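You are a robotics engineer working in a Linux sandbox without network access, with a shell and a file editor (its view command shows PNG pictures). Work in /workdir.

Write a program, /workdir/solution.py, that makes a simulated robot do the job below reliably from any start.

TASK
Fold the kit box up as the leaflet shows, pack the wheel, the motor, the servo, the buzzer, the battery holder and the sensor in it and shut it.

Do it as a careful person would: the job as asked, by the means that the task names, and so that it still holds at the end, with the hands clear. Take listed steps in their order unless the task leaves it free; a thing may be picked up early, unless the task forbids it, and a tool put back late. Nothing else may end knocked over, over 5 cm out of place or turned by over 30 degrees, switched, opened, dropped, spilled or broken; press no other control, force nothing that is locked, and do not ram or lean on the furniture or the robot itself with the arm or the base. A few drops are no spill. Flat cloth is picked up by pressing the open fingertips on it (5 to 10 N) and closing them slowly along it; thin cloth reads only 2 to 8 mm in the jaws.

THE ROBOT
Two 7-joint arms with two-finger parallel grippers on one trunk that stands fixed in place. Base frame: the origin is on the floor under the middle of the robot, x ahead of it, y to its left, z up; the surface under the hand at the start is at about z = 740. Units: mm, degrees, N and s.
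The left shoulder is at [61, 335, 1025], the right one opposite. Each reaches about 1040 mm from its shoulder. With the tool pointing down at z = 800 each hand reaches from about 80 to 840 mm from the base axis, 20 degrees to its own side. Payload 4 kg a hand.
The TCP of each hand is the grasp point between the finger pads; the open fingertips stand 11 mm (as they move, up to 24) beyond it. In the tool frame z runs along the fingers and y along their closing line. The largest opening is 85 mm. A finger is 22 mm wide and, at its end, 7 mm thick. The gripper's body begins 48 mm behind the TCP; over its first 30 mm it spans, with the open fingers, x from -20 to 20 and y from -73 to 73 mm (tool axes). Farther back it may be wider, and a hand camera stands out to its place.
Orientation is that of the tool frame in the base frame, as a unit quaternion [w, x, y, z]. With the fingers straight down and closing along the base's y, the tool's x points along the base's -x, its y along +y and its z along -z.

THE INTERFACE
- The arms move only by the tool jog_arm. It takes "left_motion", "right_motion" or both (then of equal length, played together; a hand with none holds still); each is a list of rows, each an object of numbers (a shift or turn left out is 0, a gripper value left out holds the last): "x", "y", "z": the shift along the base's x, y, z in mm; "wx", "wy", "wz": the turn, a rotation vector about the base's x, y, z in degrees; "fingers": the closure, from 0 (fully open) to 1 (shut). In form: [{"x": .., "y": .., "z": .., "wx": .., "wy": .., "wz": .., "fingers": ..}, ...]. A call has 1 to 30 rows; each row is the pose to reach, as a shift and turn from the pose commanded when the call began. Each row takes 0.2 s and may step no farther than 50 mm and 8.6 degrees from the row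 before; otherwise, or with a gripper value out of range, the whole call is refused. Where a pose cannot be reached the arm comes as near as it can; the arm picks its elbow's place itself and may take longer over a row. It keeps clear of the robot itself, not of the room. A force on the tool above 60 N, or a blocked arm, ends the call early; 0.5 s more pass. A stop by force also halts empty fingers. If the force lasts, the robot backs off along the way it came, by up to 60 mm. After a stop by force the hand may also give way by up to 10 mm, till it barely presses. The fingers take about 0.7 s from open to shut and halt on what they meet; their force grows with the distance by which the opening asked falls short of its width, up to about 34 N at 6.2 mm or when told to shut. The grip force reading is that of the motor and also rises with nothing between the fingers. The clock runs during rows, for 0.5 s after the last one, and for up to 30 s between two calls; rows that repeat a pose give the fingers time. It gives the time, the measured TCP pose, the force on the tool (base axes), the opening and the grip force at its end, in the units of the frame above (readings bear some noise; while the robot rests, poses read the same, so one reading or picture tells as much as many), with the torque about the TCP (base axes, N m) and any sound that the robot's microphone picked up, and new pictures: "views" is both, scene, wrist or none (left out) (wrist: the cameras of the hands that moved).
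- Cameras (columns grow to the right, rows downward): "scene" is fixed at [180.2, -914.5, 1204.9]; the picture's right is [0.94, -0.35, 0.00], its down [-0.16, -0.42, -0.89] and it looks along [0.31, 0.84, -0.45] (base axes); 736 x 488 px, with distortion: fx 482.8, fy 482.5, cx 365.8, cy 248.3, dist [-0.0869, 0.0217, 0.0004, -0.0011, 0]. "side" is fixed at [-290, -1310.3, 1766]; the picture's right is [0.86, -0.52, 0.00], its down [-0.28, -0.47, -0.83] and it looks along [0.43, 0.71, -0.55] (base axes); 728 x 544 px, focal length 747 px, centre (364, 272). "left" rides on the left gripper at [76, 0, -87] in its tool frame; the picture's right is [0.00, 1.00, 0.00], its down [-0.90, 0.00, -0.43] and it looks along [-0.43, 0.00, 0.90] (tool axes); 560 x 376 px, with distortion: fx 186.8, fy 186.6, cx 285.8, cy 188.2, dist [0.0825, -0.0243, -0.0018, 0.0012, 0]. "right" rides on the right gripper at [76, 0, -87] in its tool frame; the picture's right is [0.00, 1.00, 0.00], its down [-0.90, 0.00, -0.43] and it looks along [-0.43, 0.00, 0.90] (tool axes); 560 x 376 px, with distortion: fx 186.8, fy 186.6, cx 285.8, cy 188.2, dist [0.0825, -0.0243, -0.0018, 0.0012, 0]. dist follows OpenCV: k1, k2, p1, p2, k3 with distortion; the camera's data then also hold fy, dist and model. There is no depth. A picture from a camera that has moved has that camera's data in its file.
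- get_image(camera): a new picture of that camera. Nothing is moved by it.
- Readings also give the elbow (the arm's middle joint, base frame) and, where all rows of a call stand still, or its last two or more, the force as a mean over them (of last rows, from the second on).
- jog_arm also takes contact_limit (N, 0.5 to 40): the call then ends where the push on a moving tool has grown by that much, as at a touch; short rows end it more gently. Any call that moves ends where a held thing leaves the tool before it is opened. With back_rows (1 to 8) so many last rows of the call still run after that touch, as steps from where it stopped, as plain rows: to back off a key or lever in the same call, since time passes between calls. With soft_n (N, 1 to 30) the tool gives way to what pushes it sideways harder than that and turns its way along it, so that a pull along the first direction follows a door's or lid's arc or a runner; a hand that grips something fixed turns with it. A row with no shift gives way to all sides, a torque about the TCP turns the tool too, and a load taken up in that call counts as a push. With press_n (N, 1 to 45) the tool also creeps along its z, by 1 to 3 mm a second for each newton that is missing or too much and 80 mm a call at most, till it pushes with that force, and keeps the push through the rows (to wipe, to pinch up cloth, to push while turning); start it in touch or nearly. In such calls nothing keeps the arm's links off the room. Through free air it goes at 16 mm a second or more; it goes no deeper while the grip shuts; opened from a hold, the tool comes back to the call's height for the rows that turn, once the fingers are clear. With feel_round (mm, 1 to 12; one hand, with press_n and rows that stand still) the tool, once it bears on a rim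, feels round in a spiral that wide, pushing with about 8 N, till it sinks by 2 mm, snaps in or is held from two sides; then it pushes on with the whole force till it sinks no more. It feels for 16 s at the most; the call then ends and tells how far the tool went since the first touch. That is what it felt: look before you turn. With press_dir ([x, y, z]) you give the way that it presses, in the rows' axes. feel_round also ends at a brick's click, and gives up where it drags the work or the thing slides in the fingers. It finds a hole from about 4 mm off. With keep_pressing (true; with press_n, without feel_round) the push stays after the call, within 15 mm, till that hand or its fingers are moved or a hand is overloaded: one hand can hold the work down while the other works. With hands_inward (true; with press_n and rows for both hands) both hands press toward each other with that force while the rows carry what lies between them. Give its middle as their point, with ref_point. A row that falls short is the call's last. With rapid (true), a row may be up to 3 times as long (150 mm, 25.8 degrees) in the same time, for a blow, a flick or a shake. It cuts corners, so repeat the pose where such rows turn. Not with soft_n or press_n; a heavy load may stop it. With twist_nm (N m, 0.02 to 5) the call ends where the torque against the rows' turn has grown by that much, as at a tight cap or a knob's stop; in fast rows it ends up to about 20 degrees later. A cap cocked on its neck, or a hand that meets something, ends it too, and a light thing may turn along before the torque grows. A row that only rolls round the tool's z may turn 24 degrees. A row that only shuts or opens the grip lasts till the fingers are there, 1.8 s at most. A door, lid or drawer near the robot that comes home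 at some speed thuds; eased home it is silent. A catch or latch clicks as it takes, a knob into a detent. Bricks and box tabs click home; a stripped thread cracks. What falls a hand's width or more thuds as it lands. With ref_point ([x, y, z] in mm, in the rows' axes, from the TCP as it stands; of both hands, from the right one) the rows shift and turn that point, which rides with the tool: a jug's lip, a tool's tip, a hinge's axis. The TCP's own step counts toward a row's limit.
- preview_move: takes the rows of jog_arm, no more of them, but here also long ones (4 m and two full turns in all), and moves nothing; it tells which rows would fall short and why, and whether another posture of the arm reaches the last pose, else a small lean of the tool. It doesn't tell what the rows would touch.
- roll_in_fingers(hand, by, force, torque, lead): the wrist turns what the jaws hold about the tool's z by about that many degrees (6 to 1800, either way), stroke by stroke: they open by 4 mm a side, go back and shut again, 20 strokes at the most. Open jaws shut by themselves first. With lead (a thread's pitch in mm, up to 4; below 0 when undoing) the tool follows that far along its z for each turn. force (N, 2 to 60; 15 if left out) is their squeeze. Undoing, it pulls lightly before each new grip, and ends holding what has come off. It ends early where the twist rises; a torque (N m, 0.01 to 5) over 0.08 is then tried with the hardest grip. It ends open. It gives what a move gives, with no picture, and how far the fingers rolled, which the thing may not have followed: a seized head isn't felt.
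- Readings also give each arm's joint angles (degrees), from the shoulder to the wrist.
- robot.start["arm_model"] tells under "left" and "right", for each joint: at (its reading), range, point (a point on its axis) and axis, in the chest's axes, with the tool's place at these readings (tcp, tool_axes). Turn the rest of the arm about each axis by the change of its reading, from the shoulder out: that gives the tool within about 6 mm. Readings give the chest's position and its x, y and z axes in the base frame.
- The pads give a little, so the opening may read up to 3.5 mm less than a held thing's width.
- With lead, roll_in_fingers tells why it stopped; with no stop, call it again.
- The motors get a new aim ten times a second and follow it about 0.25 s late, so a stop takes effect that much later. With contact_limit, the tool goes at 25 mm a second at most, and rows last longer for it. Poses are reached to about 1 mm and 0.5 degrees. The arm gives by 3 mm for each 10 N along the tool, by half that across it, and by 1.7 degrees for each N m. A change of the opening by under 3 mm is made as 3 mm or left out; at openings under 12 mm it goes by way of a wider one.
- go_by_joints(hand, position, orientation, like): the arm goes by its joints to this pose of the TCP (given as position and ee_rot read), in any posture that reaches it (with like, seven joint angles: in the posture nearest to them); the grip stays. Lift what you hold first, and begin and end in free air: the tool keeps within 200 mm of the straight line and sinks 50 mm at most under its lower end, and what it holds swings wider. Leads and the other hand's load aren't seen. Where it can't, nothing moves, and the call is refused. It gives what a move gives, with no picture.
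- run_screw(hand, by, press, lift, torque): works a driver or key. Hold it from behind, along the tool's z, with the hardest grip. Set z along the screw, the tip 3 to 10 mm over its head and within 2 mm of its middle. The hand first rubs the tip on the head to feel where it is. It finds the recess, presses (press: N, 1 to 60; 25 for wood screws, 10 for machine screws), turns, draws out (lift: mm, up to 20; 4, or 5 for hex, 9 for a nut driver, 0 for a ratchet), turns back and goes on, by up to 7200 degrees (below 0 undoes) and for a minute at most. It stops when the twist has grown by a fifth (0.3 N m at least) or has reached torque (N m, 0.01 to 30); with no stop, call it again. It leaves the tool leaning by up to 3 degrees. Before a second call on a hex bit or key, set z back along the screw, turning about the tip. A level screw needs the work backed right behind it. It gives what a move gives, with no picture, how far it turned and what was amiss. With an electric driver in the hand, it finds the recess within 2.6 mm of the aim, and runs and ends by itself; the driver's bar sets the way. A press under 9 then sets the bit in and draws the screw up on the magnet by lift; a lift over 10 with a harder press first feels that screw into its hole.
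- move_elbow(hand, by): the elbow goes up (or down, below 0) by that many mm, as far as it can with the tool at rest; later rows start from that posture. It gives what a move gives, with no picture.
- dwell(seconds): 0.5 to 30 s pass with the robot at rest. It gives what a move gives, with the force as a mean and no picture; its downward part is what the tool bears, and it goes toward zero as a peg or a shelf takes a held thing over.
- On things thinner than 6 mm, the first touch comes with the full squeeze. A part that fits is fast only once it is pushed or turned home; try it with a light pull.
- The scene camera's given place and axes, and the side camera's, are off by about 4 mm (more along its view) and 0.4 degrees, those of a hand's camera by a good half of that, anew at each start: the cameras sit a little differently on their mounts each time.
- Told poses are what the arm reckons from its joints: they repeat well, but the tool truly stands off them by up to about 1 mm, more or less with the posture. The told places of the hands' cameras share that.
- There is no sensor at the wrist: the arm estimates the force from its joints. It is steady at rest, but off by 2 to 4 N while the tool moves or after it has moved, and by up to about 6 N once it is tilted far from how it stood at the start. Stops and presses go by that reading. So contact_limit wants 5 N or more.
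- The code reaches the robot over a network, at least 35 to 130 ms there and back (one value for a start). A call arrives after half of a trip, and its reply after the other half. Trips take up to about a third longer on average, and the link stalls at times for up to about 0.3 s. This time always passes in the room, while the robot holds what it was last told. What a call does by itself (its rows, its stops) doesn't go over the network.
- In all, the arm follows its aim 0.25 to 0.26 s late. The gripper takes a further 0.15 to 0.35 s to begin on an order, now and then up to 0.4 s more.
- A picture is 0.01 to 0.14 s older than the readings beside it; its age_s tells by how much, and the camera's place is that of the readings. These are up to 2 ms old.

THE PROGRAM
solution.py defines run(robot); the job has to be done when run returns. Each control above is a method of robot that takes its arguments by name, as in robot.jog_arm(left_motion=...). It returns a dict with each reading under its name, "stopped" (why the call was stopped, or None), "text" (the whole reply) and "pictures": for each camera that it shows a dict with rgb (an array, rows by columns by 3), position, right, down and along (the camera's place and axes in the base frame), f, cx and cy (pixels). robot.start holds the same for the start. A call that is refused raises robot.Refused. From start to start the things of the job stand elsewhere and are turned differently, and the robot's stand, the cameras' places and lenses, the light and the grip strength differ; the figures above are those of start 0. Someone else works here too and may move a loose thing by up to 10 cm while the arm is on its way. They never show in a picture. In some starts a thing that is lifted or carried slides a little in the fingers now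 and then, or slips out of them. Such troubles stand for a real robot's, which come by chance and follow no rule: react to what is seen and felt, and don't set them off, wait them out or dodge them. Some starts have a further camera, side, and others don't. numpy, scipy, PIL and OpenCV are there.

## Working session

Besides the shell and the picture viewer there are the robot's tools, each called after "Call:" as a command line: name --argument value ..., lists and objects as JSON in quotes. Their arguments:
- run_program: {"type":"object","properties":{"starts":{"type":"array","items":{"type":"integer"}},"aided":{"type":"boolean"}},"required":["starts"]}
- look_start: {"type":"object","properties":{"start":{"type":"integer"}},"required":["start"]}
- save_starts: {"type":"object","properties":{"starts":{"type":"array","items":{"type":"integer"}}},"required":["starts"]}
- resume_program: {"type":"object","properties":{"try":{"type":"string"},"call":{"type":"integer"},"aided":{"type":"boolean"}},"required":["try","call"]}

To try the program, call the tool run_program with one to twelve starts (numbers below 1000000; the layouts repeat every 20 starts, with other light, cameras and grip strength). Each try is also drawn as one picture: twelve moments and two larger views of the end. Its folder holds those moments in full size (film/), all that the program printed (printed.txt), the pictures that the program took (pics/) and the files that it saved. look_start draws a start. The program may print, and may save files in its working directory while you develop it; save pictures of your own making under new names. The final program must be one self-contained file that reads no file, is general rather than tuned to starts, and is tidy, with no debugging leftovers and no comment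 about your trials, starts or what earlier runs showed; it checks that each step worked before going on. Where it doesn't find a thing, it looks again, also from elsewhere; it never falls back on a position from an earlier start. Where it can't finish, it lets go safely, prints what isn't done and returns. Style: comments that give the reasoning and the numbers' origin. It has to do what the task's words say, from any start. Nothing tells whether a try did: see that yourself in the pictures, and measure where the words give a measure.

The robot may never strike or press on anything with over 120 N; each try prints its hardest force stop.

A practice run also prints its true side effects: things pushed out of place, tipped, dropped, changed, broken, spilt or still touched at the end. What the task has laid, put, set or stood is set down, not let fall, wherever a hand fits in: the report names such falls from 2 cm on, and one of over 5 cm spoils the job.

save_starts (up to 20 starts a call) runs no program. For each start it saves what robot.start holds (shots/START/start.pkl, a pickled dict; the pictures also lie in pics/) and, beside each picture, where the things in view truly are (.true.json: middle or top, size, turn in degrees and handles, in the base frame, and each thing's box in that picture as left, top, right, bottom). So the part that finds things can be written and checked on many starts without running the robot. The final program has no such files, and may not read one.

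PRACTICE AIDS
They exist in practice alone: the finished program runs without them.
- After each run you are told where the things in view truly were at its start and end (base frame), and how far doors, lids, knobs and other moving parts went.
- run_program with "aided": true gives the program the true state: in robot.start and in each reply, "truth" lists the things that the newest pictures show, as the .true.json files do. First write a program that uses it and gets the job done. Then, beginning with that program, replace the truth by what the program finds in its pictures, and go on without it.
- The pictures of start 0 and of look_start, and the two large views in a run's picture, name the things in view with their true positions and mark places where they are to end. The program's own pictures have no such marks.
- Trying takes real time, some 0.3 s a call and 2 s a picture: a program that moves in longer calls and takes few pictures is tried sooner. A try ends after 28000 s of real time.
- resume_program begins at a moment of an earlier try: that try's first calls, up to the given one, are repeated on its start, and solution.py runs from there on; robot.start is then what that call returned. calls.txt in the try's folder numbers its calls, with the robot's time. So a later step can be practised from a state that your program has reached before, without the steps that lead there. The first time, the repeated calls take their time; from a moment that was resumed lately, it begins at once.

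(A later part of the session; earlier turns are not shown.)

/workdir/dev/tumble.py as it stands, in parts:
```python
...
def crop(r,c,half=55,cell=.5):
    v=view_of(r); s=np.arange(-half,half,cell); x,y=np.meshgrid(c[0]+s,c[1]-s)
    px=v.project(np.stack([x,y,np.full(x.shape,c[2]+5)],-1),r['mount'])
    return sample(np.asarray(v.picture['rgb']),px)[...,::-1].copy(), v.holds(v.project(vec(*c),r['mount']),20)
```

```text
truly, at the start (base frame, mm): kit box middle [512.0, -100.0, 741.0], turned -167.0 degrees; wheel middle [406.0, 249.0, 758.0], turned 89.0 degrees; kit box inside top [512.0, -102.0, 743.0], turned -167.0 degrees; motor middle [497.0, 249.0, 760.0], turned -179.0 degrees; servo middle [499.0, 328.0, 759.0], turned 176.0 degrees; buzzer middle [407.0, 333.0, 758.0], turned 174.0 degrees; battery holder middle [594.0, 248.0, 758.0], turned 177.0 degrees; sensor middle [595.0, 328.0, 758.0], turned -178.0 degrees; goods board middle [506.0, 289.0, 744.0], turned 89.0 degrees; kit box right side middle [392.0, -127.0, 741.0], turned to 0.0 degrees (shut 90.0, open 0.0); kit box front wall middle [486.0, 15.0, 741.0], turned to -0.0 degrees (shut 90.0, open 0.0); kit box right front ear middle [366.0, -12.0, 741.0], turned to -0.0 degrees (shut 90.0, open 0.0); kit box wall top middle [479.0, 45.0, 741.0], turned to -0.0 degrees (shut 90.0, open 0.0); kit box inner wall middle [473.0, 73.0, 741.0], turned to -0.0 degrees (shut 90.0, open 0.0); kit box back wall middle [538.0, -215.0, 741.0], turned to -0.0 degrees (shut 90.0, open 0.0); kit box right back ear middle [418.0, -242.0, 741.0], turned to 0.0 degrees (shut 90.0, open 0.0)
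truly, at the end (base frame, mm): kit box middle [461.0, -200.0, 741.0], turned -180.0 degrees; wheel middle [407.0, -219.0, 752.0], turned 0.0 degrees; kit box inside top [461.0, -201.0, 743.0], turned -180.0 degrees; motor middle [466.0, -238.0, 754.0], turned 91.0 degrees; servo middle [512.0, -224.0, 753.0], turned -179.0 degrees; buzzer middle [420.0, -158.0, 752.0], turned 89.0 degrees; battery holder middle [472.0, -166.0, 752.0], turned 91.0 degrees; sensor middle [518.0, -167.0, 752.0], turned -179.0 degrees; kit box right lid wing middle [369.0, -204.0, 773.0], turned to 90.7 degrees (shut 90.0, open 0.0); kit box right side middle [364.0, -200.0, 768.0], turned to 89.5 degrees (shut 90.0, open 0.0); kit box lid middle [461.0, -207.0, 794.0], turned to 92.8 degrees (shut 90.0, open 0.0); kit box right back ear middle [394.0, -289.0, 768.0], turned to 89.5 degrees (shut 90.0, open 0.0); kit box right front ear middle [392.0, -112.0, 768.0], turned to 89.6 degrees (shut 90.0, open 0.0); kit box wall top middle [460.0, -111.0, 794.0], turned to 92.8 degrees (shut 90.0, open 0.0); kit box back wall middle [461.0, -292.0, 768.0], turned to 87.7 degrees (shut 90.0, open 0.0); kit box lid flap middle [460.0, -119.0, 771.0], turned to 86.9 degrees (shut 90.0, open 0.0)
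truly, parts that move: kit box right side turns from 90 (shut) to 0 (open) degrees: 0 at the start, 0 to 147.8 on the way, 89.5 at the end; kit box front wall turns from 90 (shut) to 0 (open) degrees: -0 at the start, -0 to 90.5 on the way, 89.5 at the end; kit box right front ear turns from 90 (shut) to 0 (open) degrees: -0 at the start, -31.6 to 156.5 on the way, 89.6 at the end; kit box wall top turns from 90 (shut) to 0 (open) degrees: -0 at the start, -0.3 to 98.1 on the way, 92.8 at the end; kit box inner wall turns from 90 (shut) to 0 (open) degrees: -0 at the start, -0.8 to 109.3 on the way, 86.4 at the end; kit box back wall turns from 90 (shut) to 0 (open) degrees: -0 at the start, -0 to 90.5 on the way, 87.7 at the end; kit box right back ear turns from 90 (shut) to 0 (open) degrees: 0 at the start, -31.5 to 156.4 on the way, 89.5 at the end; kit box left back ear turns from 90 (shut) to 0 (open) degrees: 0 at the start, -43.8 to 156.1 on the way, 89.5 at the end
Freeing the hands: the holding fingers have slipped off
Not yet right: the lid's far wing.
The motor isn't where it was seen.
The box is folded, packed and shut.

start 21484: the program ran to its end; ended at 1125 s after 501 calls; force stops 0; side effects: none; picture: runs/118_start21484/film.png
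truly, at the start (base frame, mm): kit box middle [517.0, -138.0, 741.0], turned 178.0 degrees; wheel middle [622.0, 239.0, 758.0], turned -112.0 degrees; kit box inside top [517.0, -140.0, 743.0], turned 178.0 degrees; motor middle [536.0, 271.0, 760.0], turned -20.0 degrees; servo middle [507.0, 198.0, 759.0], turned -25.0 degrees; buzzer middle [591.0, 161.0, 758.0], turned -27.0 degrees; battery holder middle [446.0, 307.0, 758.0], turned -24.0 degrees; sensor middle [417.0, 232.0, 758.0], turned -19.0 degrees; goods board middle [513.0, 237.0, 744.0], turned -112.0 degrees; kit box right side middle [394.0, -134.0, 741.0], turned to 0.0 degrees (shut 90.0, open 0.0); kit box right front ear middle [398.0, -17.0, 741.0], turned to -0.0 degrees (shut 90.0, open 0.0); kit box right back ear middle [391.0, -252.0, 741.0], turned to 0.0 degrees (shut 90.0, open 0.0); kit box front wall middle [521.0, -20.0, 741.0], turned to -0.0 degrees (shut 90.0, open 0.0); kit box back wall middle [514.0, -256.0, 741.0], turned to -0.0 degrees (shut 90.0, open 0.0); kit box inner wall middle [523.0, 40.0, 741.0], turned to -0.0 degrees (shut 90.0, open 0.0); kit box wall top middle [522.0, 10.0, 741.0], turned to -0.0 degrees (shut 90.0, open 0.0)
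truly, at the end (base frame, mm): kit box middle [461.0, -191.0, 741.0], turned -180.0 degrees; wheel middle [406.0, -210.0, 752.0], turned 144.0 degrees; kit box inside top [461.0, -193.0, 743.0], turned -180.0 degrees; motor middle [460.0, -248.0, 754.0], turned 0.0 degrees; servo middle [512.0, -217.0, 753.0], turned 2.0 degrees; buzzer middle [420.0, -147.0, 752.0], turned -90.0 degrees; battery holder middle [474.0, -155.0, 752.0], turned -90.0 degrees; sensor middle [520.0, -161.0, 752.0], turned 0.0 degrees; kit box right lid wing middle [369.0, -195.0, 773.0], turned to 89.9 degrees (shut 90.0, open 0.0); kit box right side middle [364.0, -191.0, 768.0], turned to 89.5 degrees (shut 90.0, open 0.0); kit box lid middle [461.0, -198.0, 794.0], turned to 92.9 degrees (shut 90.0, open 0.0); kit box right back ear middle [393.0, -280.0, 768.0], turned to 89.5 degrees (shut 90.0, open 0.0); kit box back wall middle [461.0, -284.0, 768.0], turned to 87.6 degrees (shut 90.0, open 0.0); kit box right front ear middle [393.0, -103.0, 768.0], turned to 89.6 degrees (shut 90.0, open 0.0); kit box wall top middle [461.0, -102.0, 794.0], turned to 92.1 degrees (shut 90.0, open 0.0); kit box lid flap middle [461.0, -111.0, 771.0], turned to 86.8 degrees (shut 90.0, open 0.0)
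truly, parts that move: kit box right side turns from 90 (shut) to 0 (open) degrees: 0 at the start, 0 to 146.9 on the way, 89.5 at the end; kit box right front ear turns from 90 (shut) to 0 (open) degrees: -0 at the start, -27.9 to 156.2 on the way, 89.6 at the end; kit box right back ear turns from 90 (shut) to 0 (open) degrees: 0 at the start, -27.9 to 156.6 on the way, 89.5 at the end; kit box front wall turns from 90 (shut) to 0 (open) degrees: -0 at the start, -0 to 90.6 on the way, 89.5 at the end; kit box back wall turns from 90 (shut) to 0 (open) degrees: -0 at the start, -0 to 90.5 on the way, 87.6 at the end; kit box inner wall turns from 90 (shut) to 0 (open) degrees: -0 at the start, -0.7 to 108.9 on the way, 87.1 at the end; kit box wall top turns from 90 (shut) to 0 (open) degrees: -0 at the start, -0.1 to 98.5 on the way, 92.1 at the end; kit box left side turns from 90 (shut) to 0 (open) degrees: 0 at the start, 0 to 152.5 on the way, 89.5 at the end
The grip on the motor has failed.
The motor isn't where it was seen.
The box is folded, packed and shut.

start 21605: the program ran to its end; ended at 1173 s after 504 calls; force stops 0; side effects: none; picture: runs/118_start21605/film.png
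truly, at the start (base frame, mm): kit box middle [447.0, -119.0, 741.0], turned 173.0 degrees; wheel middle [591.0, 248.0, 758.0], turned -94.0 degrees; kit box inside top [447.0, -121.0, 743.0], turned 173.0 degrees; motor middle [500.0, 252.0, 760.0], turned -2.0 degrees; servo middle [494.0, 173.0, 759.0], turned -7.0 degrees; buzzer middle [585.0, 164.0, 758.0], turned -9.0 degrees; battery holder middle [403.0, 259.0, 758.0], turned -6.0 degrees; sensor middle [398.0, 179.0, 758.0], turned -1.0 degrees; kit box front wall middle [461.0, -1.0, 741.0], turned to -0.0 degrees (shut 90.0, open 0.0); kit box wall top middle [464.0, 28.0, 741.0], turned to -0.0 degrees (shut 90.0, open 0.0); kit box inner wall middle [467.0, 57.0, 741.0], turned to -0.0 degrees (shut 90.0, open 0.0); kit box left front ear middle [583.0, -16.0, 741.0], turned to -0.0 degrees (shut 90.0, open 0.0); kit box right front ear middle [338.0, 12.0, 741.0], turned to -0.0 degrees (shut 90.0, open 0.0); kit box left side middle [569.0, -133.0, 741.0], turned to 0.0 degrees (shut 90.0, open 0.0); kit box right side middle [325.0, -105.0, 741.0], turned to 0.0 degrees (shut 90.0, open 0.0); kit box back wall middle [434.0, -236.0, 741.0], turned to -0.0 degrees (shut 90.0, open 0.0)
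truly, at the end (base frame, mm): kit box middle [460.0, -195.0, 741.0], turned -180.0 degrees; wheel middle [406.0, -214.0, 752.0], turned -108.0 degrees; kit box inside top [460.0, -197.0, 743.0], turned -180.0 degrees; motor middle [465.0, -232.0, 754.0], turned -90.0 degrees; servo middle [511.0, -221.0, 753.0], turned 1.0 degrees; buzzer middle [419.0, -152.0, 752.0], turned -91.0 degrees; battery holder middle [472.0, -161.0, 752.0], turned -90.0 degrees; sensor middle [517.0, -164.0, 752.0], turned 0.0 degrees; kit box right lid wing middle [369.0, -200.0, 773.0], turned to 90.8 degrees (shut 90.0, open 0.0); kit box right side middle [364.0, -196.0, 768.0], turned to 89.5 degrees (shut 90.0, open 0.0); kit box lid middle [460.0, -203.0, 793.0], turned to 93.0 degrees (shut 90.0, open 0.0); kit box right back ear middle [393.0, -284.0, 768.0], turned to 89.5 degrees (shut 90.0, open 0.0); kit box right front ear middle [393.0, -107.0, 768.0], turned to 89.6 degrees (shut 90.0, open 0.0); kit box wall top middle [460.0, -107.0, 794.0], turned to 92.8 degrees (shut 90.0, open 0.0); kit box back wall middle [461.0, -288.0, 768.0], turned to 87.7 degrees (shut 90.0, open 0.0); kit box lid flap middle [460.0, -115.0, 770.0], turned to 86.7 degrees (shut 90.0, open 0.0)
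truly, parts that move: kit box front wall turns from 90 (shut) to 0 (open) degrees: -0 at the start, -0 to 90.6 on the way, 89.5 at the end; kit box wall top turns from 90 (shut) to 0 (open) degrees: -0 at the start, -0.2 to 98.5 on the way, 92.8 at the end; kit box inner wall turns from 90 (shut) to 0 (open) degrees: -0 at the start, -0.6 to 108.6 on the way, 86.4 at the end; kit box left front ear turns from 90 (shut) to 0 (open) degrees: -0 at the start, -53.3 to 156.1 on the way, 89.6 at the end; kit box right front ear turns from 90 (shut) to 0 (open) degrees: -0 at the start, -29.9 to 156.3 on the way, 89.6 at the end; kit box left side turns from 90 (shut) to 0 (open) degrees: 0 at the start, 0 to 153.4 on the way, 89.5 at the end; kit box right side turns from 90 (shut) to 0 (open) degrees: 0 at the start, 0 to 147.4 on the way, 89.5 at the end; kit box back wall turns from 90 (shut) to 0 (open) degrees: -0 at the start, -0 to 90.5 on the way, 87.7 at the end
The box is folded, packed and shut.

start 21726: the program ran to its end; ended at 1266 s after 546 calls; force stops 0; side effects: none; picture: runs/118_start21726/film.png
truly, at the start (base frame, mm): kit box middle [454.0, -112.0, 741.0], turned -158.0 degrees; wheel middle [541.0, 137.0, 758.0], turned 157.0 degrees; kit box inside top [454.0, -113.0, 743.0], turned -158.0 degrees; motor middle [575.0, 222.0, 760.0], turned -111.0 degrees; servo middle [503.0, 254.0, 759.0], turned -116.0 degrees; buzzer middle [464.0, 171.0, 758.0], turned -118.0 degrees; battery holder middle [614.0, 310.0, 758.0], turned -115.0 degrees; sensor middle [540.0, 342.0, 758.0], turned -110.0 degrees; kit box front wall middle [410.0, -2.0, 741.0], turned to -0.0 degrees (shut 90.0, open 0.0); kit box wall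 top middle [398.0, 26.0, 741.0], turned to -0.0 degrees (shut 90.0, open 0.0); kit box left side middle [568.0, -66.0, 741.0], turned to 0.0 degrees (shut 90.0, open 0.0); kit box left front ear middle [524.0, 43.0, 741.0], turned to -0.0 degrees (shut 90.0, open 0.0); kit box inner wall middle [387.0, 53.0, 741.0], turned to -0.0 degrees (shut 90.0, open 0.0); kit box right side middle [339.0, -158.0, 741.0], turned to 0.0 degrees (shut 90.0, open 0.0); kit box right front ear middle [296.0, -48.0, 741.0], turned to -0.0 degrees (shut 90.0, open 0.0); kit box back wall middle [497.0, -222.0, 741.0], turned to -0.0 degrees (shut 90.0, open 0.0)
truly, at the end (base frame, mm): kit box middle [455.0, -194.0, 741.0], turned 180.0 degrees; wheel middle [402.0, -212.0, 752.0], turned -1.0 degrees; kit box inside top [455.0, -195.0, 743.0], turned 180.0 degrees; motor middle [460.0, -230.0, 754.0], turned -90.0 degrees; servo middle [508.0, -221.0, 753.0], turned 180.0 degrees; buzzer middle [415.0, -151.0, 752.0], turned -91.0 degrees; sensor middle [515.0, -164.0, 752.0], turned 180.0 degrees; kit box right lid wing middle [364.0, -197.0, 773.0], turned to 92.5 degrees (shut 90.0, open 0.0); kit box right side middle [359.0, -193.0, 768.0], turned to 89.6 degrees (shut 90.0, open 0.0); kit box lid middle [455.0, -201.0, 794.0], turned to 92.8 degrees (shut 90.0, open 0.0); kit box right back ear middle [387.0, -282.0, 768.0], turned to 89.5 degrees (shut 90.0, open 0.0); kit box back wall middle [455.0, -286.0, 768.0], turned to 87.6 degrees (shut 90.0, open 0.0); kit box right front ear middle [388.0, -105.0, 768.0], turned to 89.6 degrees (shut 90.0, open 0.0); kit box wall top middle [456.0, -105.0, 794.0], turned to 93.0 degrees (shut 90.0, open 0.0); kit box lid flap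 middle [456.0, -114.0, 771.0], turned to 87.0 degrees (shut 90.0, open 0.0); kit box inner wall middle [456.0, -109.0, 768.0], turned to 86.2 degrees (shut 90.0, open 0.0)
truly, parts that move: kit box front wall turns from 90 (shut) to 0 (open) degrees: -0 at the start, -0 to 90.6 on the way, 89.5 at the end; kit box wall top turns from 90 (shut) to 0 (open) degrees: -0 at the start, -0 to 98.3 on the way, 93 at the end; kit box left side turns from 90 (shut) to 0 (open) degrees: 0 at the start, 0 to 151.2 on the way, 89.7 at the end; kit box left front ear turns from 90 (shut) to 0 (open) degrees: -0 at the start, -44.9 to 156.4 on the way, 89.6 at the end; kit box inner wall turns from 90 (shut) to 0 (open) degrees: -0 at the start, -0.4 to 109 on the way, 86.2 at the end; kit box right side turns from 90 (shut) to 0 (open) degrees: 0 at the start, 0 to 148.4 on the way, 89.6 at the end; kit box right front ear turns from 90 (shut) to 0 (open) degrees: -0 at the start, -34.3 to 155.6 on the way, 89.6 at the end; kit box back wall turns from 90 (shut) to 0 (open) degrees: -0 at the start, -0 to 90.5 on the way, 87.6 at the end
The wheel has slipped out of the fingers.
The buzzer has slipped out of the fingers.
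The box is folded, packed and shut.

start 21847: the program ran to its end; ended at 1167 s after 496 calls; force stops 0; side effects: none; picture: runs/118_start21847/film.png
truly, at the start (base frame, mm): kit box middle [488.0, -133.0, 741.0], turned -162.0 degrees; wheel middle [500.0, 175.0, 758.0], turned 168.0 degrees; kit box inside top [489.0, -134.0, 743.0], turned -162.0 degrees; motor middle [517.0, 265.0, 760.0], turned -100.0 degrees; servo middle [440.0, 282.0, 759.0], turned -105.0 degrees; buzzer middle [417.0, 193.0, 758.0], turned -107.0 degrees; battery holder middle [537.0, 360.0, 758.0], turned -104.0 degrees; sensor middle [459.0, 376.0, 758.0], turned -99.0 degrees; kit box right front ear middle [335.0, -60.0, 741.0], turned to -0.0 degrees (shut 90.0, open 0.0); goods board middle [479.0, 282.0, 744.0], turned 168.0 degrees; kit box front wall middle [451.0, -20.0, 741.0], turned to -0.0 degrees (shut 90.0, open 0.0); kit box wall top middle [442.0, 8.0, 741.0], turned to -0.0 degrees (shut 90.0, open 0.0); kit box inner wall middle [432.0, 36.0, 741.0], turned to -0.0 degrees (shut 90.0, open 0.0); kit box right side middle [372.0, -172.0, 741.0], turned to 0.0 degrees (shut 90.0, open 0.0); kit box left front ear middle [568.0, 18.0, 741.0], turned to -0.0 degrees (shut 90.0, open 0.0); kit box left side middle [605.0, -94.0, 741.0], turned to 0.0 degrees (shut 90.0, open 0.0)
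truly, at the end (base frame, mm): kit box middle [458.0, -195.0, 741.0], turned -180.0 degrees; wheel middle [403.0, -215.0, 752.0], turned -180.0 degrees; kit box inside top [458.0, -197.0, 743.0], turned -180.0 degrees; motor middle [457.0, -251.0, 754.0], turned -179.0 degrees; servo middle [509.0, -221.0, 753.0], turned 180.0 degrees; buzzer middle [418.0, -151.0, 752.0], turned -90.0 degrees; battery holder middle [471.0, -159.0, 752.0], turned -90.0 degrees; sensor middle [516.0, -163.0, 752.0], turned 180.0 degrees; kit box right lid wing middle [366.0, -199.0, 773.0], turned to 91.4 degrees (shut 90.0, open 0.0); kit box right side middle [361.0, -195.0, 768.0], turned to 89.7 degrees (shut 90.0, open 0.0); kit box lid middle [458.0, -202.0, 794.0], turned to 93.0 degrees (shut 90.0, open 0.0); kit box right back ear middle [391.0, -284.0, 768.0], turned to 89.5 degrees (shut 90.0, open 0.0); kit box right front ear middle [390.0, -107.0, 768.0], turned to 89.6 degrees (shut 90.0, open 0.0); kit box back wall middle [458.0, -288.0, 768.0], turned to 87.7 degrees (shut 90.0, open 0.0); kit box wall top middle [458.0, -107.0, 794.0], turned to 93.7 degrees (shut 90.0, open 0.0); kit box lid flap middle [458.0, -115.0, 770.0], turned to 86.8 degrees (shut 90.0, open 0.0)
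truly, parts that move: kit box right front ear turns from 90 (shut) to 0 (open) degrees: -0 at the start, -31.7 to 156.1 on the way, 89.6 at the end; kit box front wall turns from 90 (shut) to 0 (open) degrees: -0 at the start, -0 to 90.6 on the way, 89.5 at the end; kit box wall top turns from 90 (shut) to 0 (open) degrees: -0 at the start, -0.3 to 98.6 on the way, 93.7 at the end; kit box inner wall turns from 90 (shut) to 0 (open) degrees: -0 at the start, -0.7 to 108.9 on the way, 85.5 at the end; kit box right side turns from 90 (shut) to 0 (open) degrees: 0 at the start, 0 to 147.8 on the way, 89.7 at the end; kit box left front ear turns from 90 (shut) to 0 (open) degrees: -0 at the start, -46.7 to 156.6 on the way, 89.6 at the end; kit box left side turns from 90 (shut) to 0 (open) degrees: 0 at the start, 0 to 151.7 on the way, 89.7 at the end; kit box back wall turns from 90 (shut) to 0 (open) degrees: -0 at the start, -0 to 90.5 on the way, 87.7 at the end
The grip on the motor has failed.
The motor isn't where it was seen.
The box is folded, packed and shut.

start 21968: the program ran to its end; ended at 1124 s after 493 calls; force stops 0; side effects: none; picture: runs/118_start21968/film.png
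truly, at the start (base frame, mm): kit box middle [527.0, -113.0, 741.0], turned -175.0 degrees; wheel middle [414.0, 268.0, 758.0], turned 69.0 degrees; kit box inside top [527.0, -115.0, 743.0], turned -175.0 degrees; motor middle [500.0, 237.0, 760.0], turned 161.0 degrees; servo middle [528.0, 311.0, 759.0], turned 156.0 degrees; buzzer middle [443.0, 346.0, 758.0], turned 154.0 degrees; battery holder middle [590.0, 203.0, 758.0], turned 157.0 degrees; sensor middle [618.0, 278.0, 758.0], turned 162.0 degrees; goods board middle [522.0, 272.0, 744.0], turned 69.0 degrees; kit box right side middle [405.0, -123.0, 741.0], turned to 0.0 degrees (shut 90.0, open 0.0); kit box right front ear middle [395.0, -6.0, 741.0], turned to -0.0 degrees (shut 90.0, open 0.0); kit box front wall middle [518.0, 5.0, 741.0], turned to -0.0 degrees (shut 90.0, open 0.0); kit box wall top middle [515.0, 35.0, 741.0], turned to -0.0 degrees (shut 90.0, open 0.0); kit box right back ear middle [414.0, -240.0, 741.0], turned to 0.0 degrees (shut 90.0, open 0.0); kit box inner wall middle [513.0, 64.0, 741.0], turned to -0.0 degrees (shut 90.0, open 0.0); kit box back wall middle [537.0, -231.0, 741.0], turned to -0.0 degrees (shut 90.0, open 0.0)
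truly, at the end (base frame, mm): kit box middle [459.0, -198.0, 741.0], turned 180.0 degrees; wheel middle [405.0, -217.0, 752.0], turned 71.0 degrees; kit box inside top [459.0, -199.0, 743.0], turned 180.0 degrees; motor middle [464.0, -236.0, 754.0], turned 90.0 degrees; servo middle [510.0, -224.0, 753.0], turned 179.0 degrees; buzzer middle [418.0, -154.0, 752.0], turned 90.0 degrees; battery holder middle [472.0, -161.0, 752.0], turned 90.0 degrees; sensor middle [519.0, -166.0, 752.0], turned 180.0 degrees; kit box right lid wing middle [368.0, -201.0, 773.0], turned to 93.5 degrees (shut 90.0, open 0.0); kit box right side middle [362.0, -197.0, 768.0], turned to 89.4 degrees (shut 90.0, open 0.0); kit box lid middle [459.0, -205.0, 794.0], turned to 92.8 degrees (shut 90.0, open 0.0); kit box right back ear middle [391.0, -286.0, 768.0], turned to 89.5 degrees (shut 90.0, open 0.0); kit box right front ear middle [392.0, -109.0, 768.0], turned to 89.6 degrees (shut 90.0, open 0.0); kit box wall top middle [459.0, -109.0, 795.0], turned to 90.1 degrees (shut 90.0, open 0.0); kit box back wall middle [459.0, -290.0, 768.0], turned to 87.7 degrees (shut 90.0, open 0.0); kit box lid flap middle [459.0, -117.0, 771.0], turned to 86.9 degrees (shut 90.0, open 0.0)
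truly, parts that move: kit box right side turns from 90 (shut) to 0 (open) degrees: 0 at the start, 0 to 147.5 on the way, 89.4 at the end; kit box right front ear turns from 90 (shut) to 0 (open) degrees: -0 at the start, -30.2 to 156.3 on the way, 89.6 at the end; kit box front wall turns from 90 (shut) to 0 (open) degrees: -0 at the start, -0 to 90.6 on the way, 89.5 at the end; kit box wall top turns from 90 (shut) to 0 (open) degrees: -0 at the start, -0 to 98.6 on the way, 90.1 at the end; kit box right back ear turns from 90 (shut) to 0 (open) degrees: 0 at the start, -30.1 to 156.3 on the way, 89.5 at the end; kit box inner wall turns from 90 (shut) to 0 (open) degrees: -0 at the start, -0.1 to 108.6 on the way, 89.2 at the end; kit box back wall turns from 90 (shut) to 0 (open) degrees: -0 at the start, -0 to 90.5 on the way, 87.7 at the end; kit box left back ear turns from 90 (shut) to 0 (open) degrees: 0 at the start, -44 to 155.9 on the way, 89.5 at the end
The wheel isn't where it was seen.
The box is folded, packed and shut.

start 22089: the program ran to its end; ended at 1096 s after 487 calls; force stops 0; side effects: none; picture: runs/118_start22089/film.png
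truly, at the start (base frame, mm): kit box middle [462.0, -133.0, 741.0], turned 175.0 degrees; wheel middle [343.0, 240.0, 758.0], turned 80.0 degrees; kit box inside top [462.0, -135.0, 743.0], turned 175.0 degrees; motor middle [433.0, 225.0, 760.0], turned 172.0 degrees; servo middle [448.0, 303.0, 759.0], turned 167.0 degrees; buzzer middle [358.0, 322.0, 758.0], turned 165.0 degrees; battery holder middle [528.0, 208.0, 758.0], turned 168.0 degrees; sensor middle [543.0, 286.0, 758.0], turned 173.0 degrees; kit box right front ear middle [350.0, -5.0, 741.0], turned to -0.0 degrees (shut 90.0, open 0.0); kit box front wall middle [472.0, -15.0, 741.0], turned to -0.0 degrees (shut 90.0, open 0.0); kit box wall top middle [475.0, 15.0, 741.0], turned to -0.0 degrees (shut 90.0, open 0.0); kit box inner wall middle [478.0, 44.0, 741.0], turned to -0.0 degrees (shut 90.0, open 0.0); kit box right side middle [339.0, -122.0, 741.0], turned to 0.0 degrees (shut 90.0, open 0.0); kit box left front ear middle [595.0, -27.0, 741.0], turned to -0.0 degrees (shut 90.0, open 0.0); kit box right back ear middle [329.0, -240.0, 741.0], turned to 0.0 degrees (shut 90.0, open 0.0); kit box left side middle [585.0, -144.0, 741.0], turned to 0.0 degrees (shut 90.0, open 0.0)
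truly, at the end (base frame, mm): kit box middle [460.0, -198.0, 741.0], turned -180.0 degrees; wheel middle [408.0, -218.0, 752.0], turned 36.0 degrees; kit box inside top [460.0, -200.0, 743.0], turned -180.0 degrees; motor middle [465.0, -236.0, 754.0], turned 91.0 degrees; servo middle [511.0, -223.0, 753.0], turned -180.0 degrees; buzzer middle [419.0, -154.0, 752.0], turned 89.0 degrees; battery holder middle [472.0, -163.0, 752.0], turned 91.0 degrees; sensor middle [518.0, -168.0, 752.0], turned -179.0 degrees; kit box right lid wing middle [368.0, -203.0, 773.0], turned to 89.9 degrees (shut 90.0, open 0.0); kit box right side middle [363.0, -199.0, 768.0], turned to 89.4 degrees (shut 90.0, open 0.0); kit box lid middle [460.0, -205.0, 794.0], turned to 92.9 degrees (shut 90.0, open 0.0); kit box right back ear middle [393.0, -287.0, 768.0], turned to 89.5 degrees (shut 90.0, open 0.0); kit box right front ear middle [392.0, -110.0, 768.0], turned to 89.6 degrees (shut 90.0, open 0.0); kit box wall top middle [459.0, -110.0, 794.0], turned to 91.1 degrees (shut 90.0, open 0.0); kit box back wall middle [460.0, -291.0, 768.0], turned to 87.6 degrees (shut 90.0, open 0.0); kit box lid flap middle [459.0, -118.0, 771.0], turned to 86.9 degrees (shut 90.0, open 0.0)
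truly, parts that move: kit box right front ear turns from 90 (shut) to 0 (open) degrees: -0 at the start, -33.2 to 156.2 on the way, 89.6 at the end; kit box front wall turns from 90 (shut) to 0 (open) degrees: -0 at the start, -0 to 90.6 on the way, 89.5 at the end; kit box wall top turns from 90 (shut) to 0 (open) degrees: -0 at the start, -0 to 98.7 on the way, 91.1 at the end; kit box inner wall turns from 90 (shut) to 0 (open) degrees: -0 at the start, -0.7 to 109 on the way, 88.2 at the end; kit box right side turns from 90 (shut) to 0 (open) degrees: 0 at the start, 0 to 148.2 on the way, 89.4 at the end; kit box left front ear turns from 90 (shut) to 0 (open) degrees: -0 at the start, -49.9 to 156.4 on the way, 89.6 at the end; kit box right back ear turns from 90 (shut) to 0 (open) degrees: 0 at the start, -33.2 to 156.1 on the way, 89.5 at the end; kit box left side turns from 90 (shut) to 0 (open) degrees: 0 at the start, 0 to 152.5 on the way, 89.4 at the end
The box is folded, packed and shut.

start 22213: the program ran to its end; ended at 1132 s after 505 calls; force stops 0; side effects: none; picture: runs/118_start22213/film.png
truly, at the start (base frame, mm): kit box middle [454.0, -43.0, 741.0], turned 161.0 degrees; wheel middle [488.0, 440.0, 758.0], turned -23.0 degrees; kit box inside top [454.0, -44.0, 743.0], turned 161.0 degrees; motor middle [454.0, 355.0, 760.0], turned 69.0 degrees; servo middle [527.0, 324.0, 759.0], turned 64.0 degrees; buzzer middle [566.0, 408.0, 758.0], turned 62.0 degrees; battery holder middle [417.0, 267.0, 758.0], turned 65.0 degrees; sensor middle [490.0, 235.0, 758.0], turned 70.0 degrees; kit box right side middle [338.0, -2.0, 741.0], turned to 0.0 degrees (shut 90.0, open 0.0); kit box right front ear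 middle [377.0, 109.0, 741.0], turned to -0.0 degrees (shut 90.0, open 0.0); kit box front wall middle [493.0, 69.0, 741.0], turned to -0.0 degrees (shut 90.0, open 0.0); kit box wall top middle [503.0, 97.0, 741.0], turned to -0.0 degrees (shut 90.0, open 0.0); kit box inner wall middle [513.0, 125.0, 741.0], turned to -0.0 degrees (shut 90.0, open 0.0); kit box right back ear middle [299.0, -113.0, 741.0], turned to 0.0 degrees (shut 90.0, open 0.0); kit box back wall middle [415.0, -154.0, 741.0], turned to -0.0 degrees (shut 90.0, open 0.0); goods board middle [488.0, 332.0, 744.0], turned -23.0 degrees
truly, at the end (base frame, mm): kit box middle [458.0, -193.0, 741.0], turned 179.0 degrees; wheel middle [403.0, -212.0, 752.0], turned -37.0 degrees; kit box inside top [458.0, -194.0, 743.0], turned 179.0 degrees; motor middle [463.0, -232.0, 754.0], turned 89.0 degrees; servo middle [508.0, -219.0, 753.0], turned -1.0 degrees; buzzer middle [418.0, -149.0, 752.0], turned 77.0 degrees; battery holder middle [471.0, -158.0, 752.0], turned 90.0 degrees; sensor middle [518.0, -162.0, 752.0], turned -1.0 degrees; kit box right lid wing middle [366.0, -195.0, 773.0], turned to 91.0 degrees (shut 90.0, open 0.0); kit box right side middle [361.0, -192.0, 768.0], turned to 89.5 degrees (shut 90.0, open 0.0); kit box lid middle [458.0, -200.0, 793.0], turned to 93.0 degrees (shut 90.0, open 0.0); kit box right back ear middle [390.0, -280.0, 768.0], turned to 89.5 degrees (shut 90.0, open 0.0); kit box back wall middle [457.0, -285.0, 768.0], turned to 87.7 degrees (shut 90.0, open 0.0); kit box right front ear middle [392.0, -103.0, 768.0], turned to 89.6 degrees (shut 90.0, open 0.0); kit box wall top middle [459.0, -104.0, 794.0], turned to 91.7 degrees (shut 90.0,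 open 0.0); kit box lid flap middle [459.0, -112.0, 770.0], turned to 86.7 degrees (shut 90.0, open 0.0)
truly, parts that move: kit box right side turns from 90 (shut) to 0 (open) degrees: 0 at the start, 0 to 147.8 on the way, 89.5 at the end; kit box right front ear turns from 90 (shut) to 0 (open) degrees: -0 at the start, -31.8 to 156.1 on the way, 89.6 at the end; kit box front wall turns from 90 (shut) to 0 (open) degrees: -0 at the start, -0 to 90.5 on the way, 89.5 at the end; kit box wall top turns from 90 (shut) to 0 (open) degrees: -0 at the start, -0 to 97.2 on the way, 91.7 at the end; kit box inner wall turns from 90 (shut) to 0 (open) degrees: -0 at the start, -0.2 to 110 on the way, 87.6 at the end; kit box right back ear turns from 90 (shut) to 0 (open) degrees: 0 at the start, -31.7 to 156.2 on the way, 89.5 at the end; kit box back wall turns from 90 (shut) to 0 (open) degrees: -0 at the start, -0 to 90.5 on the way, 87.7 at the end; kit box left back ear turns from 90 (shut) to 0 (open) degrees: 0 at the start, -52.4 to 156.6 on the way, 89.5 at the end
The box is folded, packed and shut.

start 22334: the program ran to its end; ended at 1188 s after 517 calls; force stops 0; side effects: none; picture: runs/118_start22334/film.png
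truly, at the start (base frame, mm): kit box middle [441.0, -39.0, 741.0], turned -173.0 degrees; wheel middle [552.0, 321.0, 758.0], turned -144.0 degrees; kit box inside top [441.0, -41.0, 743.0], turned -173.0 degrees; motor middle [497.0, 394.0, 760.0], turned -52.0 degrees; servo middle [433.0, 348.0, 759.0], turned -57.0 degrees; buzzer middle [484.0, 272.0, 758.0], turned -59.0 degrees; battery holder middle [440.0, 472.0, 758.0], turned -56.0 degrees; sensor middle [376.0, 425.0, 758.0], turned -51.0 degrees; kit box right side middle [318.0, -54.0, 741.0], turned to 0.0 degrees (shut 90.0, open 0.0); kit box front wall middle [427.0, 78.0, 741.0], turned to -0.0 degrees (shut 90.0, open 0.0); kit box right front ear middle [305.0, 63.0, 741.0], turned to -0.0 degrees (shut 90.0, open 0.0); kit box wall top middle [423.0, 108.0, 741.0], turned to -0.0 degrees (shut 90.0, open 0.0); kit box inner wall middle [420.0, 137.0, 741.0], turned to -0.0 degrees (shut 90.0, open 0.0); kit box back wall middle [455.0, -157.0, 741.0], turned to -0.0 degrees (shut 90.0, open 0.0); kit box right back ear middle [333.0, -171.0, 741.0], turned to 0.0 degrees (shut 90.0, open 0.0); kit box left side middle [563.0, -25.0, 741.0], turned to 0.0 degrees (shut 90.0, open 0.0)
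truly, at the end (base frame, mm): kit box middle [461.0, -197.0, 741.0], turned 180.0 degrees; wheel middle [407.0, -217.0, 752.0], turned -144.0 degrees; kit box inside top [460.0, -199.0, 743.0], turned 180.0 degrees; motor middle [464.0, -234.0, 754.0], turned -91.0 degrees; servo middle [510.0, -224.0, 753.0], turned 179.0 degrees; buzzer middle [419.0, -154.0, 752.0], turned -90.0 degrees; battery holder middle [474.0, -161.0, 752.0], turned -90.0 degrees; sensor middle [518.0, -167.0, 752.0], turned -180.0 degrees; kit box right lid wing middle [369.0, -200.0, 773.0], turned to 91.3 degrees (shut 90.0, open 0.0); kit box right side middle [364.0, -196.0, 768.0], turned to 89.6 degrees (shut 90.0, open 0.0); kit box lid middle [460.0, -204.0, 793.0], turned to 93.1 degrees (shut 90.0, open 0.0); kit box right back ear middle [392.0, -285.0, 768.0], turned to 89.5 degrees (shut 90.0, open 0.0); kit box right front ear middle [394.0, -108.0, 768.0], turned to 89.6 degrees (shut 90.0, open 0.0); kit box back wall middle [460.0, -290.0, 768.0], turned to 87.7 degrees (shut 90.0, open 0.0); kit box wall top middle [461.0, -109.0, 794.0], turned to 93.3 degrees (shut 90.0, open 0.0); kit box lid flap middle [461.0, -117.0, 770.0], turned to 86.7 degrees (shut 90.0, open 0.0)
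truly, parts that move: kit box right side turns from 90 (shut) to 0 (open) degrees: 0 at the start, 0 to 149.2 on the way, 89.6 at the end; kit box front wall turns from 90 (shut) to 0 (open) degrees: -0 at the start, -0 to 90.5 on the way, 89.5 at the end; kit box right front ear turns from 90 (shut) to 0 (open) degrees: -0 at the start, -37.6 to 156.7 on the way, 89.6 at the end; kit box wall top turns from 90 (shut) to 0 (open) degrees: -0 at the start, -0.1 to 98.2 on the way, 93.3 at the end; kit box inner wall turns from 90 (shut) to 0 (open) degrees: -0 at the start, -0.5 to 108.6 on the way, 85.9 at the end; kit box back wall turns from 90 (shut) to 0 (open) degrees: -0 at the start, -0 to 90.5 on the way, 87.7 at the end; kit box right back ear turns from 90 (shut) to 0 (open) degrees: 0 at the start, -37.5 to 156 on the way, 89.5 at the end; kit box left side turns from 90 (shut) to 0 (open) degrees: 0 at the start, 0 to 152.4 on the way, 89.5 at the end
The box is folded, packed and shut.
```

```bash
cd /workdir && cat > dev/sheet.py <<'E'
import sys,glob
from PIL import Image,ImageDraw
ds=sorted(glob.glob(f'runs/{sys.argv[1]}_*')); o=Image.new('RGB',(6*250,4*200))
for i,d in enumerate(ds):
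    p=sorted(glob.glob(d+'/pics/*_left.png'))
    for k,(f,c) in enumerate(((p[-3],(140,50,440,290)),(p[-1],(90,20,490,340)))):
        m=Image.open(f).convert('RGB').crop(c).resize((250,200)); ImageDraw.Draw(m).text((3,3),d.split('start')[1],fill=(255,255,0))
        o.paste(m,((i%6)*250,(i//6*2+k)*200))
o.save('v/a.png')
E
python3 dev/sheet.py 118
```

```text
(no output)
```

View /workdir/v/a.png

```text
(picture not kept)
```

```bash
cd /workdir && md5sum solution.py dev/final_118.py && ls runs | tail -3
```

```text
782d641b57bc8c96c7d1b0c903324469  solution.py
782d641b57bc8c96c7d1b0c903324469  dev/final_118.py
118_start22089
118_start22213
118_start22334
```

Call:
run_program --starts '[23010,23131,23252,23375,23496,23617,23738,23859,23983,24104,24226,24354]'

```text
start 23010: the program ran to its end; ended at 1108 s after 486 calls; force stops 0; side effects: none; picture: runs/119_start23010/film.png
truly, at the start (base frame, mm): kit box middle [521.0, -98.0, 741.0], turned 179.0 degrees; wheel middle [602.0, 301.0, 758.0], turned -77.0 degrees; kit box inside top [521.0, -100.0, 743.0], turned 179.0 degrees; motor middle [513.0, 278.0, 760.0], turned 15.0 degrees; servo middle [531.0, 201.0, 759.0], turned 10.0 degrees; buzzer middle [621.0, 219.0, 758.0], turned 8.0 degrees; battery holder middle [419.0, 256.0, 758.0], turned 11.0 degrees; sensor middle [438.0, 178.0, 758.0], turned 16.0 degrees; kit box right side middle [398.0, -95.0, 741.0], turned to 0.0 degrees (shut 90.0, open 0.0); goods board middle [514.0, 237.0, 744.0], turned -77.0 degrees; kit box right front ear middle [401.0, 22.0, 741.0], turned to -0.0 degrees (shut 90.0, open 0.0); kit box right back ear middle [395.0, -213.0, 741.0], turned to 0.0 degrees (shut 90.0, open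 0.0); kit box front wall middle [524.0, 20.0, 741.0], turned to -0.0 degrees (shut 90.0, open 0.0); kit box wall top middle [525.0, 50.0, 741.0], turned to -0.0 degrees (shut 90.0, open 0.0); kit box inner wall middle [526.0, 79.0, 741.0], turned to -0.0 degrees (shut 90.0, open 0.0); kit box back wall middle [518.0, -216.0, 741.0], turned to -0.0 degrees (shut 90.0, open 0.0)
truly, at the end (base frame, mm): kit box middle [456.0, -195.0, 741.0], turned 179.0 degrees; wheel middle [402.0, -214.0, 752.0], turned 180.0 degrees; kit box inside top [456.0, -197.0, 743.0], turned 179.0 degrees; motor middle [461.0, -232.0, 754.0], turned -90.0 degrees; servo middle [507.0, -221.0, 753.0], turned 0.0 degrees; buzzer middle [416.0, -153.0, 752.0], turned -89.0 degrees; battery holder middle [469.0, -159.0, 752.0], turned -90.0 degrees; sensor middle [513.0, -166.0, 752.0], turned 0.0 degrees; kit box right lid wing middle [365.0, -198.0, 773.0], turned to 93.0 degrees (shut 90.0, open 0.0); kit box right side middle [359.0, -194.0, 768.0], turned to 89.8 degrees (shut 90.0, open 0.0); kit box lid middle [456.0, -202.0, 794.0], turned to 92.8 degrees (shut 90.0, open 0.0); kit box right back ear middle [388.0, -283.0, 768.0], turned to 89.5 degrees (shut 90.0, open 0.0); kit box right front ear middle [389.0, -106.0, 768.0], turned to 89.6 degrees (shut 90.0, open 0.0); kit box wall top middle [457.0, -106.0, 794.0], turned to 94.2 degrees (shut 90.0, open 0.0); kit box back wall middle [455.0, -288.0, 768.0], turned to 87.6 degrees (shut 90.0, open 0.0); kit box lid flap middle [457.0, -115.0, 771.0], turned to 87.0 degrees (shut 90.0, open 0.0)
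truly, parts that move: kit box right side turns from 90 (shut) to 0 (open) degrees: 0 at the start, 0 to 147.1 on the way, 89.8 at the end; kit box right front ear turns from 90 (shut) to 0 (open) degrees: -0 at the start, -28.7 to 156.2 on the way, 89.6 at the end; kit box right back ear turns from 90 (shut) to 0 (open) degrees: 0 at the start, -28.7 to 156.2 on the way, 89.5 at the end; kit box front wall turns from 90 (shut) to 0 (open) degrees: -0 at the start, -0 to 90.5 on the way, 89.5 at the end; kit box wall top turns from 90 (shut) to 0 (open) degrees: -0 at the start, -0 to 98.4 on the way, 94.2 at the end; kit box inner wall turns from 90 (shut) to 0 (open) degrees: -0 at the start, -0.1 to 109.3 on the way, 85 at the end; kit box back wall turns from 90 (shut) to 0 (open) degrees: -0 at the start, -0 to 90.5 on the way, 87.6 at the end; kit box left side turns from 90 (shut) to 0 (open) degrees: 0 at the start, 0 to 153.2 on the way, 89.8 at the end
The box is folded, packed and shut.

start 23131: the program ran to its end; ended at 1115 s after 490 calls; force stops 0; side effects: none; picture: runs/119_start23131/film.png
truly, at the start (base frame, mm): kit box middle [477.0, -134.0, 741.0], turned 159.0 degrees; wheel middle [501.0, 188.0, 758.0], turned 130.0 degrees; kit box inside top [476.0, -135.0, 743.0], turned 159.0 degrees; motor middle [570.0, 248.0, 760.0], turned -138.0 degrees; servo middle [520.0, 309.0, 759.0], turned -143.0 degrees; buzzer middle [447.0, 253.0, 758.0], turned -145.0 degrees; battery holder middle [644.0, 310.0, 758.0], turned -142.0 degrees; sensor middle [593.0, 371.0, 758.0], turned -137.0 degrees; kit box front wall middle [519.0, -23.0, 741.0], turned to -0.0 degrees (shut 90.0, open 0.0); kit box left side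 middle [592.0, -178.0, 741.0], turned to 0.0 degrees (shut 90.0, open 0.0); kit box left front ear middle [634.0, -68.0, 741.0], turned to -0.0 degrees (shut 90.0, open 0.0); kit box wall top middle [530.0, 5.0, 741.0], turned to -0.0 degrees (shut 90.0, open 0.0); box leaflet middle [764.0, -140.0, 873.0], turned -98.0 degrees; kit box inner wall middle [540.0, 32.0, 741.0], turned to -0.0 degrees (shut 90.0, open 0.0); kit box right side middle [362.0, -90.0, 741.0], turned to 0.0 degrees (shut 90.0, open 0.0); kit box back wall middle [435.0, -244.0, 741.0], turned to -0.0 degrees (shut 90.0, open 0.0)
truly, at the end (base frame, mm): kit box middle [459.0, -196.0, 741.0], turned 179.0 degrees; wheel middle [406.0, -212.0, 752.0], turned 144.0 degrees; kit box inside top [459.0, -198.0, 743.0], turned 179.0 degrees; motor middle [464.0, -236.0, 754.0], turned 89.0 degrees; servo middle [510.0, -222.0, 753.0], turned -179.0 degrees; buzzer middle [418.0, -152.0, 752.0], turned 89.0 degrees; battery holder middle [472.0, -160.0, 752.0], turned 90.0 degrees; sensor middle [518.0, -165.0, 752.0], turned 180.0 degrees; kit box right lid wing middle [368.0, -199.0, 773.0], turned to 90.8 degrees (shut 90.0, open 0.0); kit box right side middle [363.0, -195.0, 768.0], turned to 89.8 degrees (shut 90.0, open 0.0); kit box lid middle [459.0, -203.0, 794.0], turned to 92.8 degrees (shut 90.0, open 0.0); kit box right back ear middle [391.0, -284.0, 768.0], turned to 89.5 degrees (shut 90.0, open 0.0); kit box right front ear middle [393.0, -107.0, 768.0], turned to 89.6 degrees (shut 90.0, open 0.0); kit box wall top middle [460.0, -107.0, 794.0], turned to 94.1 degrees (shut 90.0, open 0.0); kit box back wall middle [458.0, -289.0, 768.0], turned to 87.6 degrees (shut 90.0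, open 0.0); kit box lid flap middle [460.0, -116.0, 771.0], turned to 86.9 degrees (shut 90.0, open 0.0)
truly, parts that move: kit box front wall turns from 90 (shut) to 0 (open) degrees: -0 at the start, -0 to 90.6 on the way, 89.5 at the end; kit box left side turns from 90 (shut) to 0 (open) degrees: 0 at the start, 0 to 152.6 on the way, 89.7 at the end; kit box left front ear turns from 90 (shut) to 0 (open) degrees: -0 at the start, -50.3 to 156.7 on the way, 89.6 at the end; kit box wall top turns from 90 (shut) to 0 (open) degrees: -0 at the start, -0 to 97.5 on the way, 94.1 at the end; kit box inner wall turns from 90 (shut) to 0 (open) degrees: -0 at the start, -0.3 to 108.8 on the way, 85.1 at the end; kit box right side turns from 90 (shut) to 0 (open) degrees: 0 at the start, 0 to 148.1 on the way, 89.8 at the end; kit box back wall turns from 90 (shut) to 0 (open) degrees: -0 at the start, -0 to 90.5 on the way, 87.6 at the end; kit box right back ear turns from 90 (shut) to 0 (open) degrees: 0 at the start, -32.8 to 156.1 on the way, 89.5 at the end
The box is folded, packed and shut.

start 23252: the program ran to its end; ended at 1192 s after 505 calls; force stops 0; side effects: none; picture: runs/119_start23252/film.png
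truly, at the start (base frame, mm): kit box middle [398.0, -117.0, 741.0], turned 180.0 degrees; wheel middle [494.0, 358.0, 758.0], turned -68.0 degrees; kit box inside top [398.0, -119.0, 743.0], turned 180.0 degrees; motor middle [409.0, 323.0, 760.0], turned 24.0 degrees; servo middle [438.0, 249.0, 759.0], turned 19.0 degrees; buzzer middle [524.0, 280.0, 758.0], turned 17.0 degrees; battery holder middle [319.0, 288.0, 758.0], turned 20.0 degrees; sensor middle [349.0, 213.0, 758.0], turned 25.0 degrees; kit box front wall middle [398.0, 1.0, 741.0], turned to -0.0 degrees (shut 90.0, open 0.0); kit box left side middle [522.0, -117.0, 741.0], turned to 0.0 degrees (shut 90.0, open 0.0); kit box left front ear middle [521.0, 0.0, 741.0], turned to -0.0 degrees (shut 90.0, open 0.0); kit box wall top middle [399.0, 31.0, 741.0], turned to -0.0 degrees (shut 90.0, open 0.0); kit box inner wall middle [399.0, 60.0, 741.0], turned to -0.0 degrees (shut 90.0, open 0.0); box leaflet middle [702.0, -98.0, 873.0], turned -80.0 degrees; kit box back wall middle [398.0, -236.0, 741.0], turned to -0.0 degrees (shut 90.0, open 0.0); kit box left back ear middle [521.0, -235.0, 741.0], turned to 0.0 degrees (shut 90.0, open 0.0)
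truly, at the end (base frame, mm): kit box middle [458.0, -199.0, 741.0], turned 180.0 degrees; wheel middle [406.0, -218.0, 752.0], turned -144.0 degrees; kit box inside top [458.0, -201.0, 743.0], turned 180.0 degrees; motor middle [463.0, -237.0, 754.0], turned -90.0 degrees; servo middle [509.0, -225.0, 753.0], turned 1.0 degrees; buzzer middle [417.0, -158.0, 752.0], turned -91.0 degrees; battery holder middle [470.0, -163.0, 752.0], turned -90.0 degrees; sensor middle [516.0, -168.0, 752.0], turned 0.0 degrees; kit box right lid wing middle [366.0, -203.0, 773.0], turned to 91.3 degrees (shut 90.0, open 0.0); kit box right side middle [361.0, -199.0, 768.0], turned to 89.8 degrees (shut 90.0, open 0.0); kit box lid middle [458.0, -206.0, 794.0], turned to 92.8 degrees (shut 90.0, open 0.0); kit box right back ear middle [390.0, -287.0, 768.0], turned to 89.5 degrees (shut 90.0, open 0.0); kit box right front ear middle [390.0, -110.0, 768.0], turned to 89.6 degrees (shut 90.0, open 0.0); kit box wall top middle [458.0, -110.0, 794.0], turned to 94.2 degrees (shut 90.0, open 0.0); kit box back wall middle [457.0, -292.0, 768.0], turned to 87.6 degrees (shut 90.0, open 0.0); kit box lid flap middle [458.0, -119.0, 771.0], turned to 87.0 degrees (shut 90.0, open 0.0)
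truly, parts that move: kit box front wall turns from 90 (shut) to 0 (open) degrees: -0 at the start, -0 to 90.5 on the way, 89.5 at the end; kit box left side turns from 90 (shut) to 0 (open) degrees: 0 at the start, 0 to 153.7 on the way, 89.8 at the end; kit box left front ear turns from 90 (shut) to 0 (open) degrees: -0 at the start, -54.2 to 156.2 on the way, 89.6 at the end; kit box wall top turns from 90 (shut) to 0 (open) degrees: -0 at the start, -0.7 to 98.3 on the way, 94.2 at the end; kit box inner wall turns from 90 (shut) to 0 (open) degrees: -0 at the start, -1.3 to 108.7 on the way, 85.1 at the end; kit box back wall turns from 90 (shut) to 0 (open) degrees: -0 at the start, -0 to 90.5 on the way, 87.6 at the end; kit box left back ear turns from 90 (shut) to 0 (open) degrees: 0 at the start, -54.2 to 156.4 on the way, 89.5 at the end; kit box right back ear turns from 90 (shut) to 0 (open) degrees: 0 at the start, -37.4 to 156 on the way, 89.5 at the end
The buzzer isn't where it was seen.
The box is folded, packed and shut.

start 23375: the program ran to its end; ended at 1230 s after 522 calls; force stops 0; side effects: none; picture: runs/119_start23375/film.png
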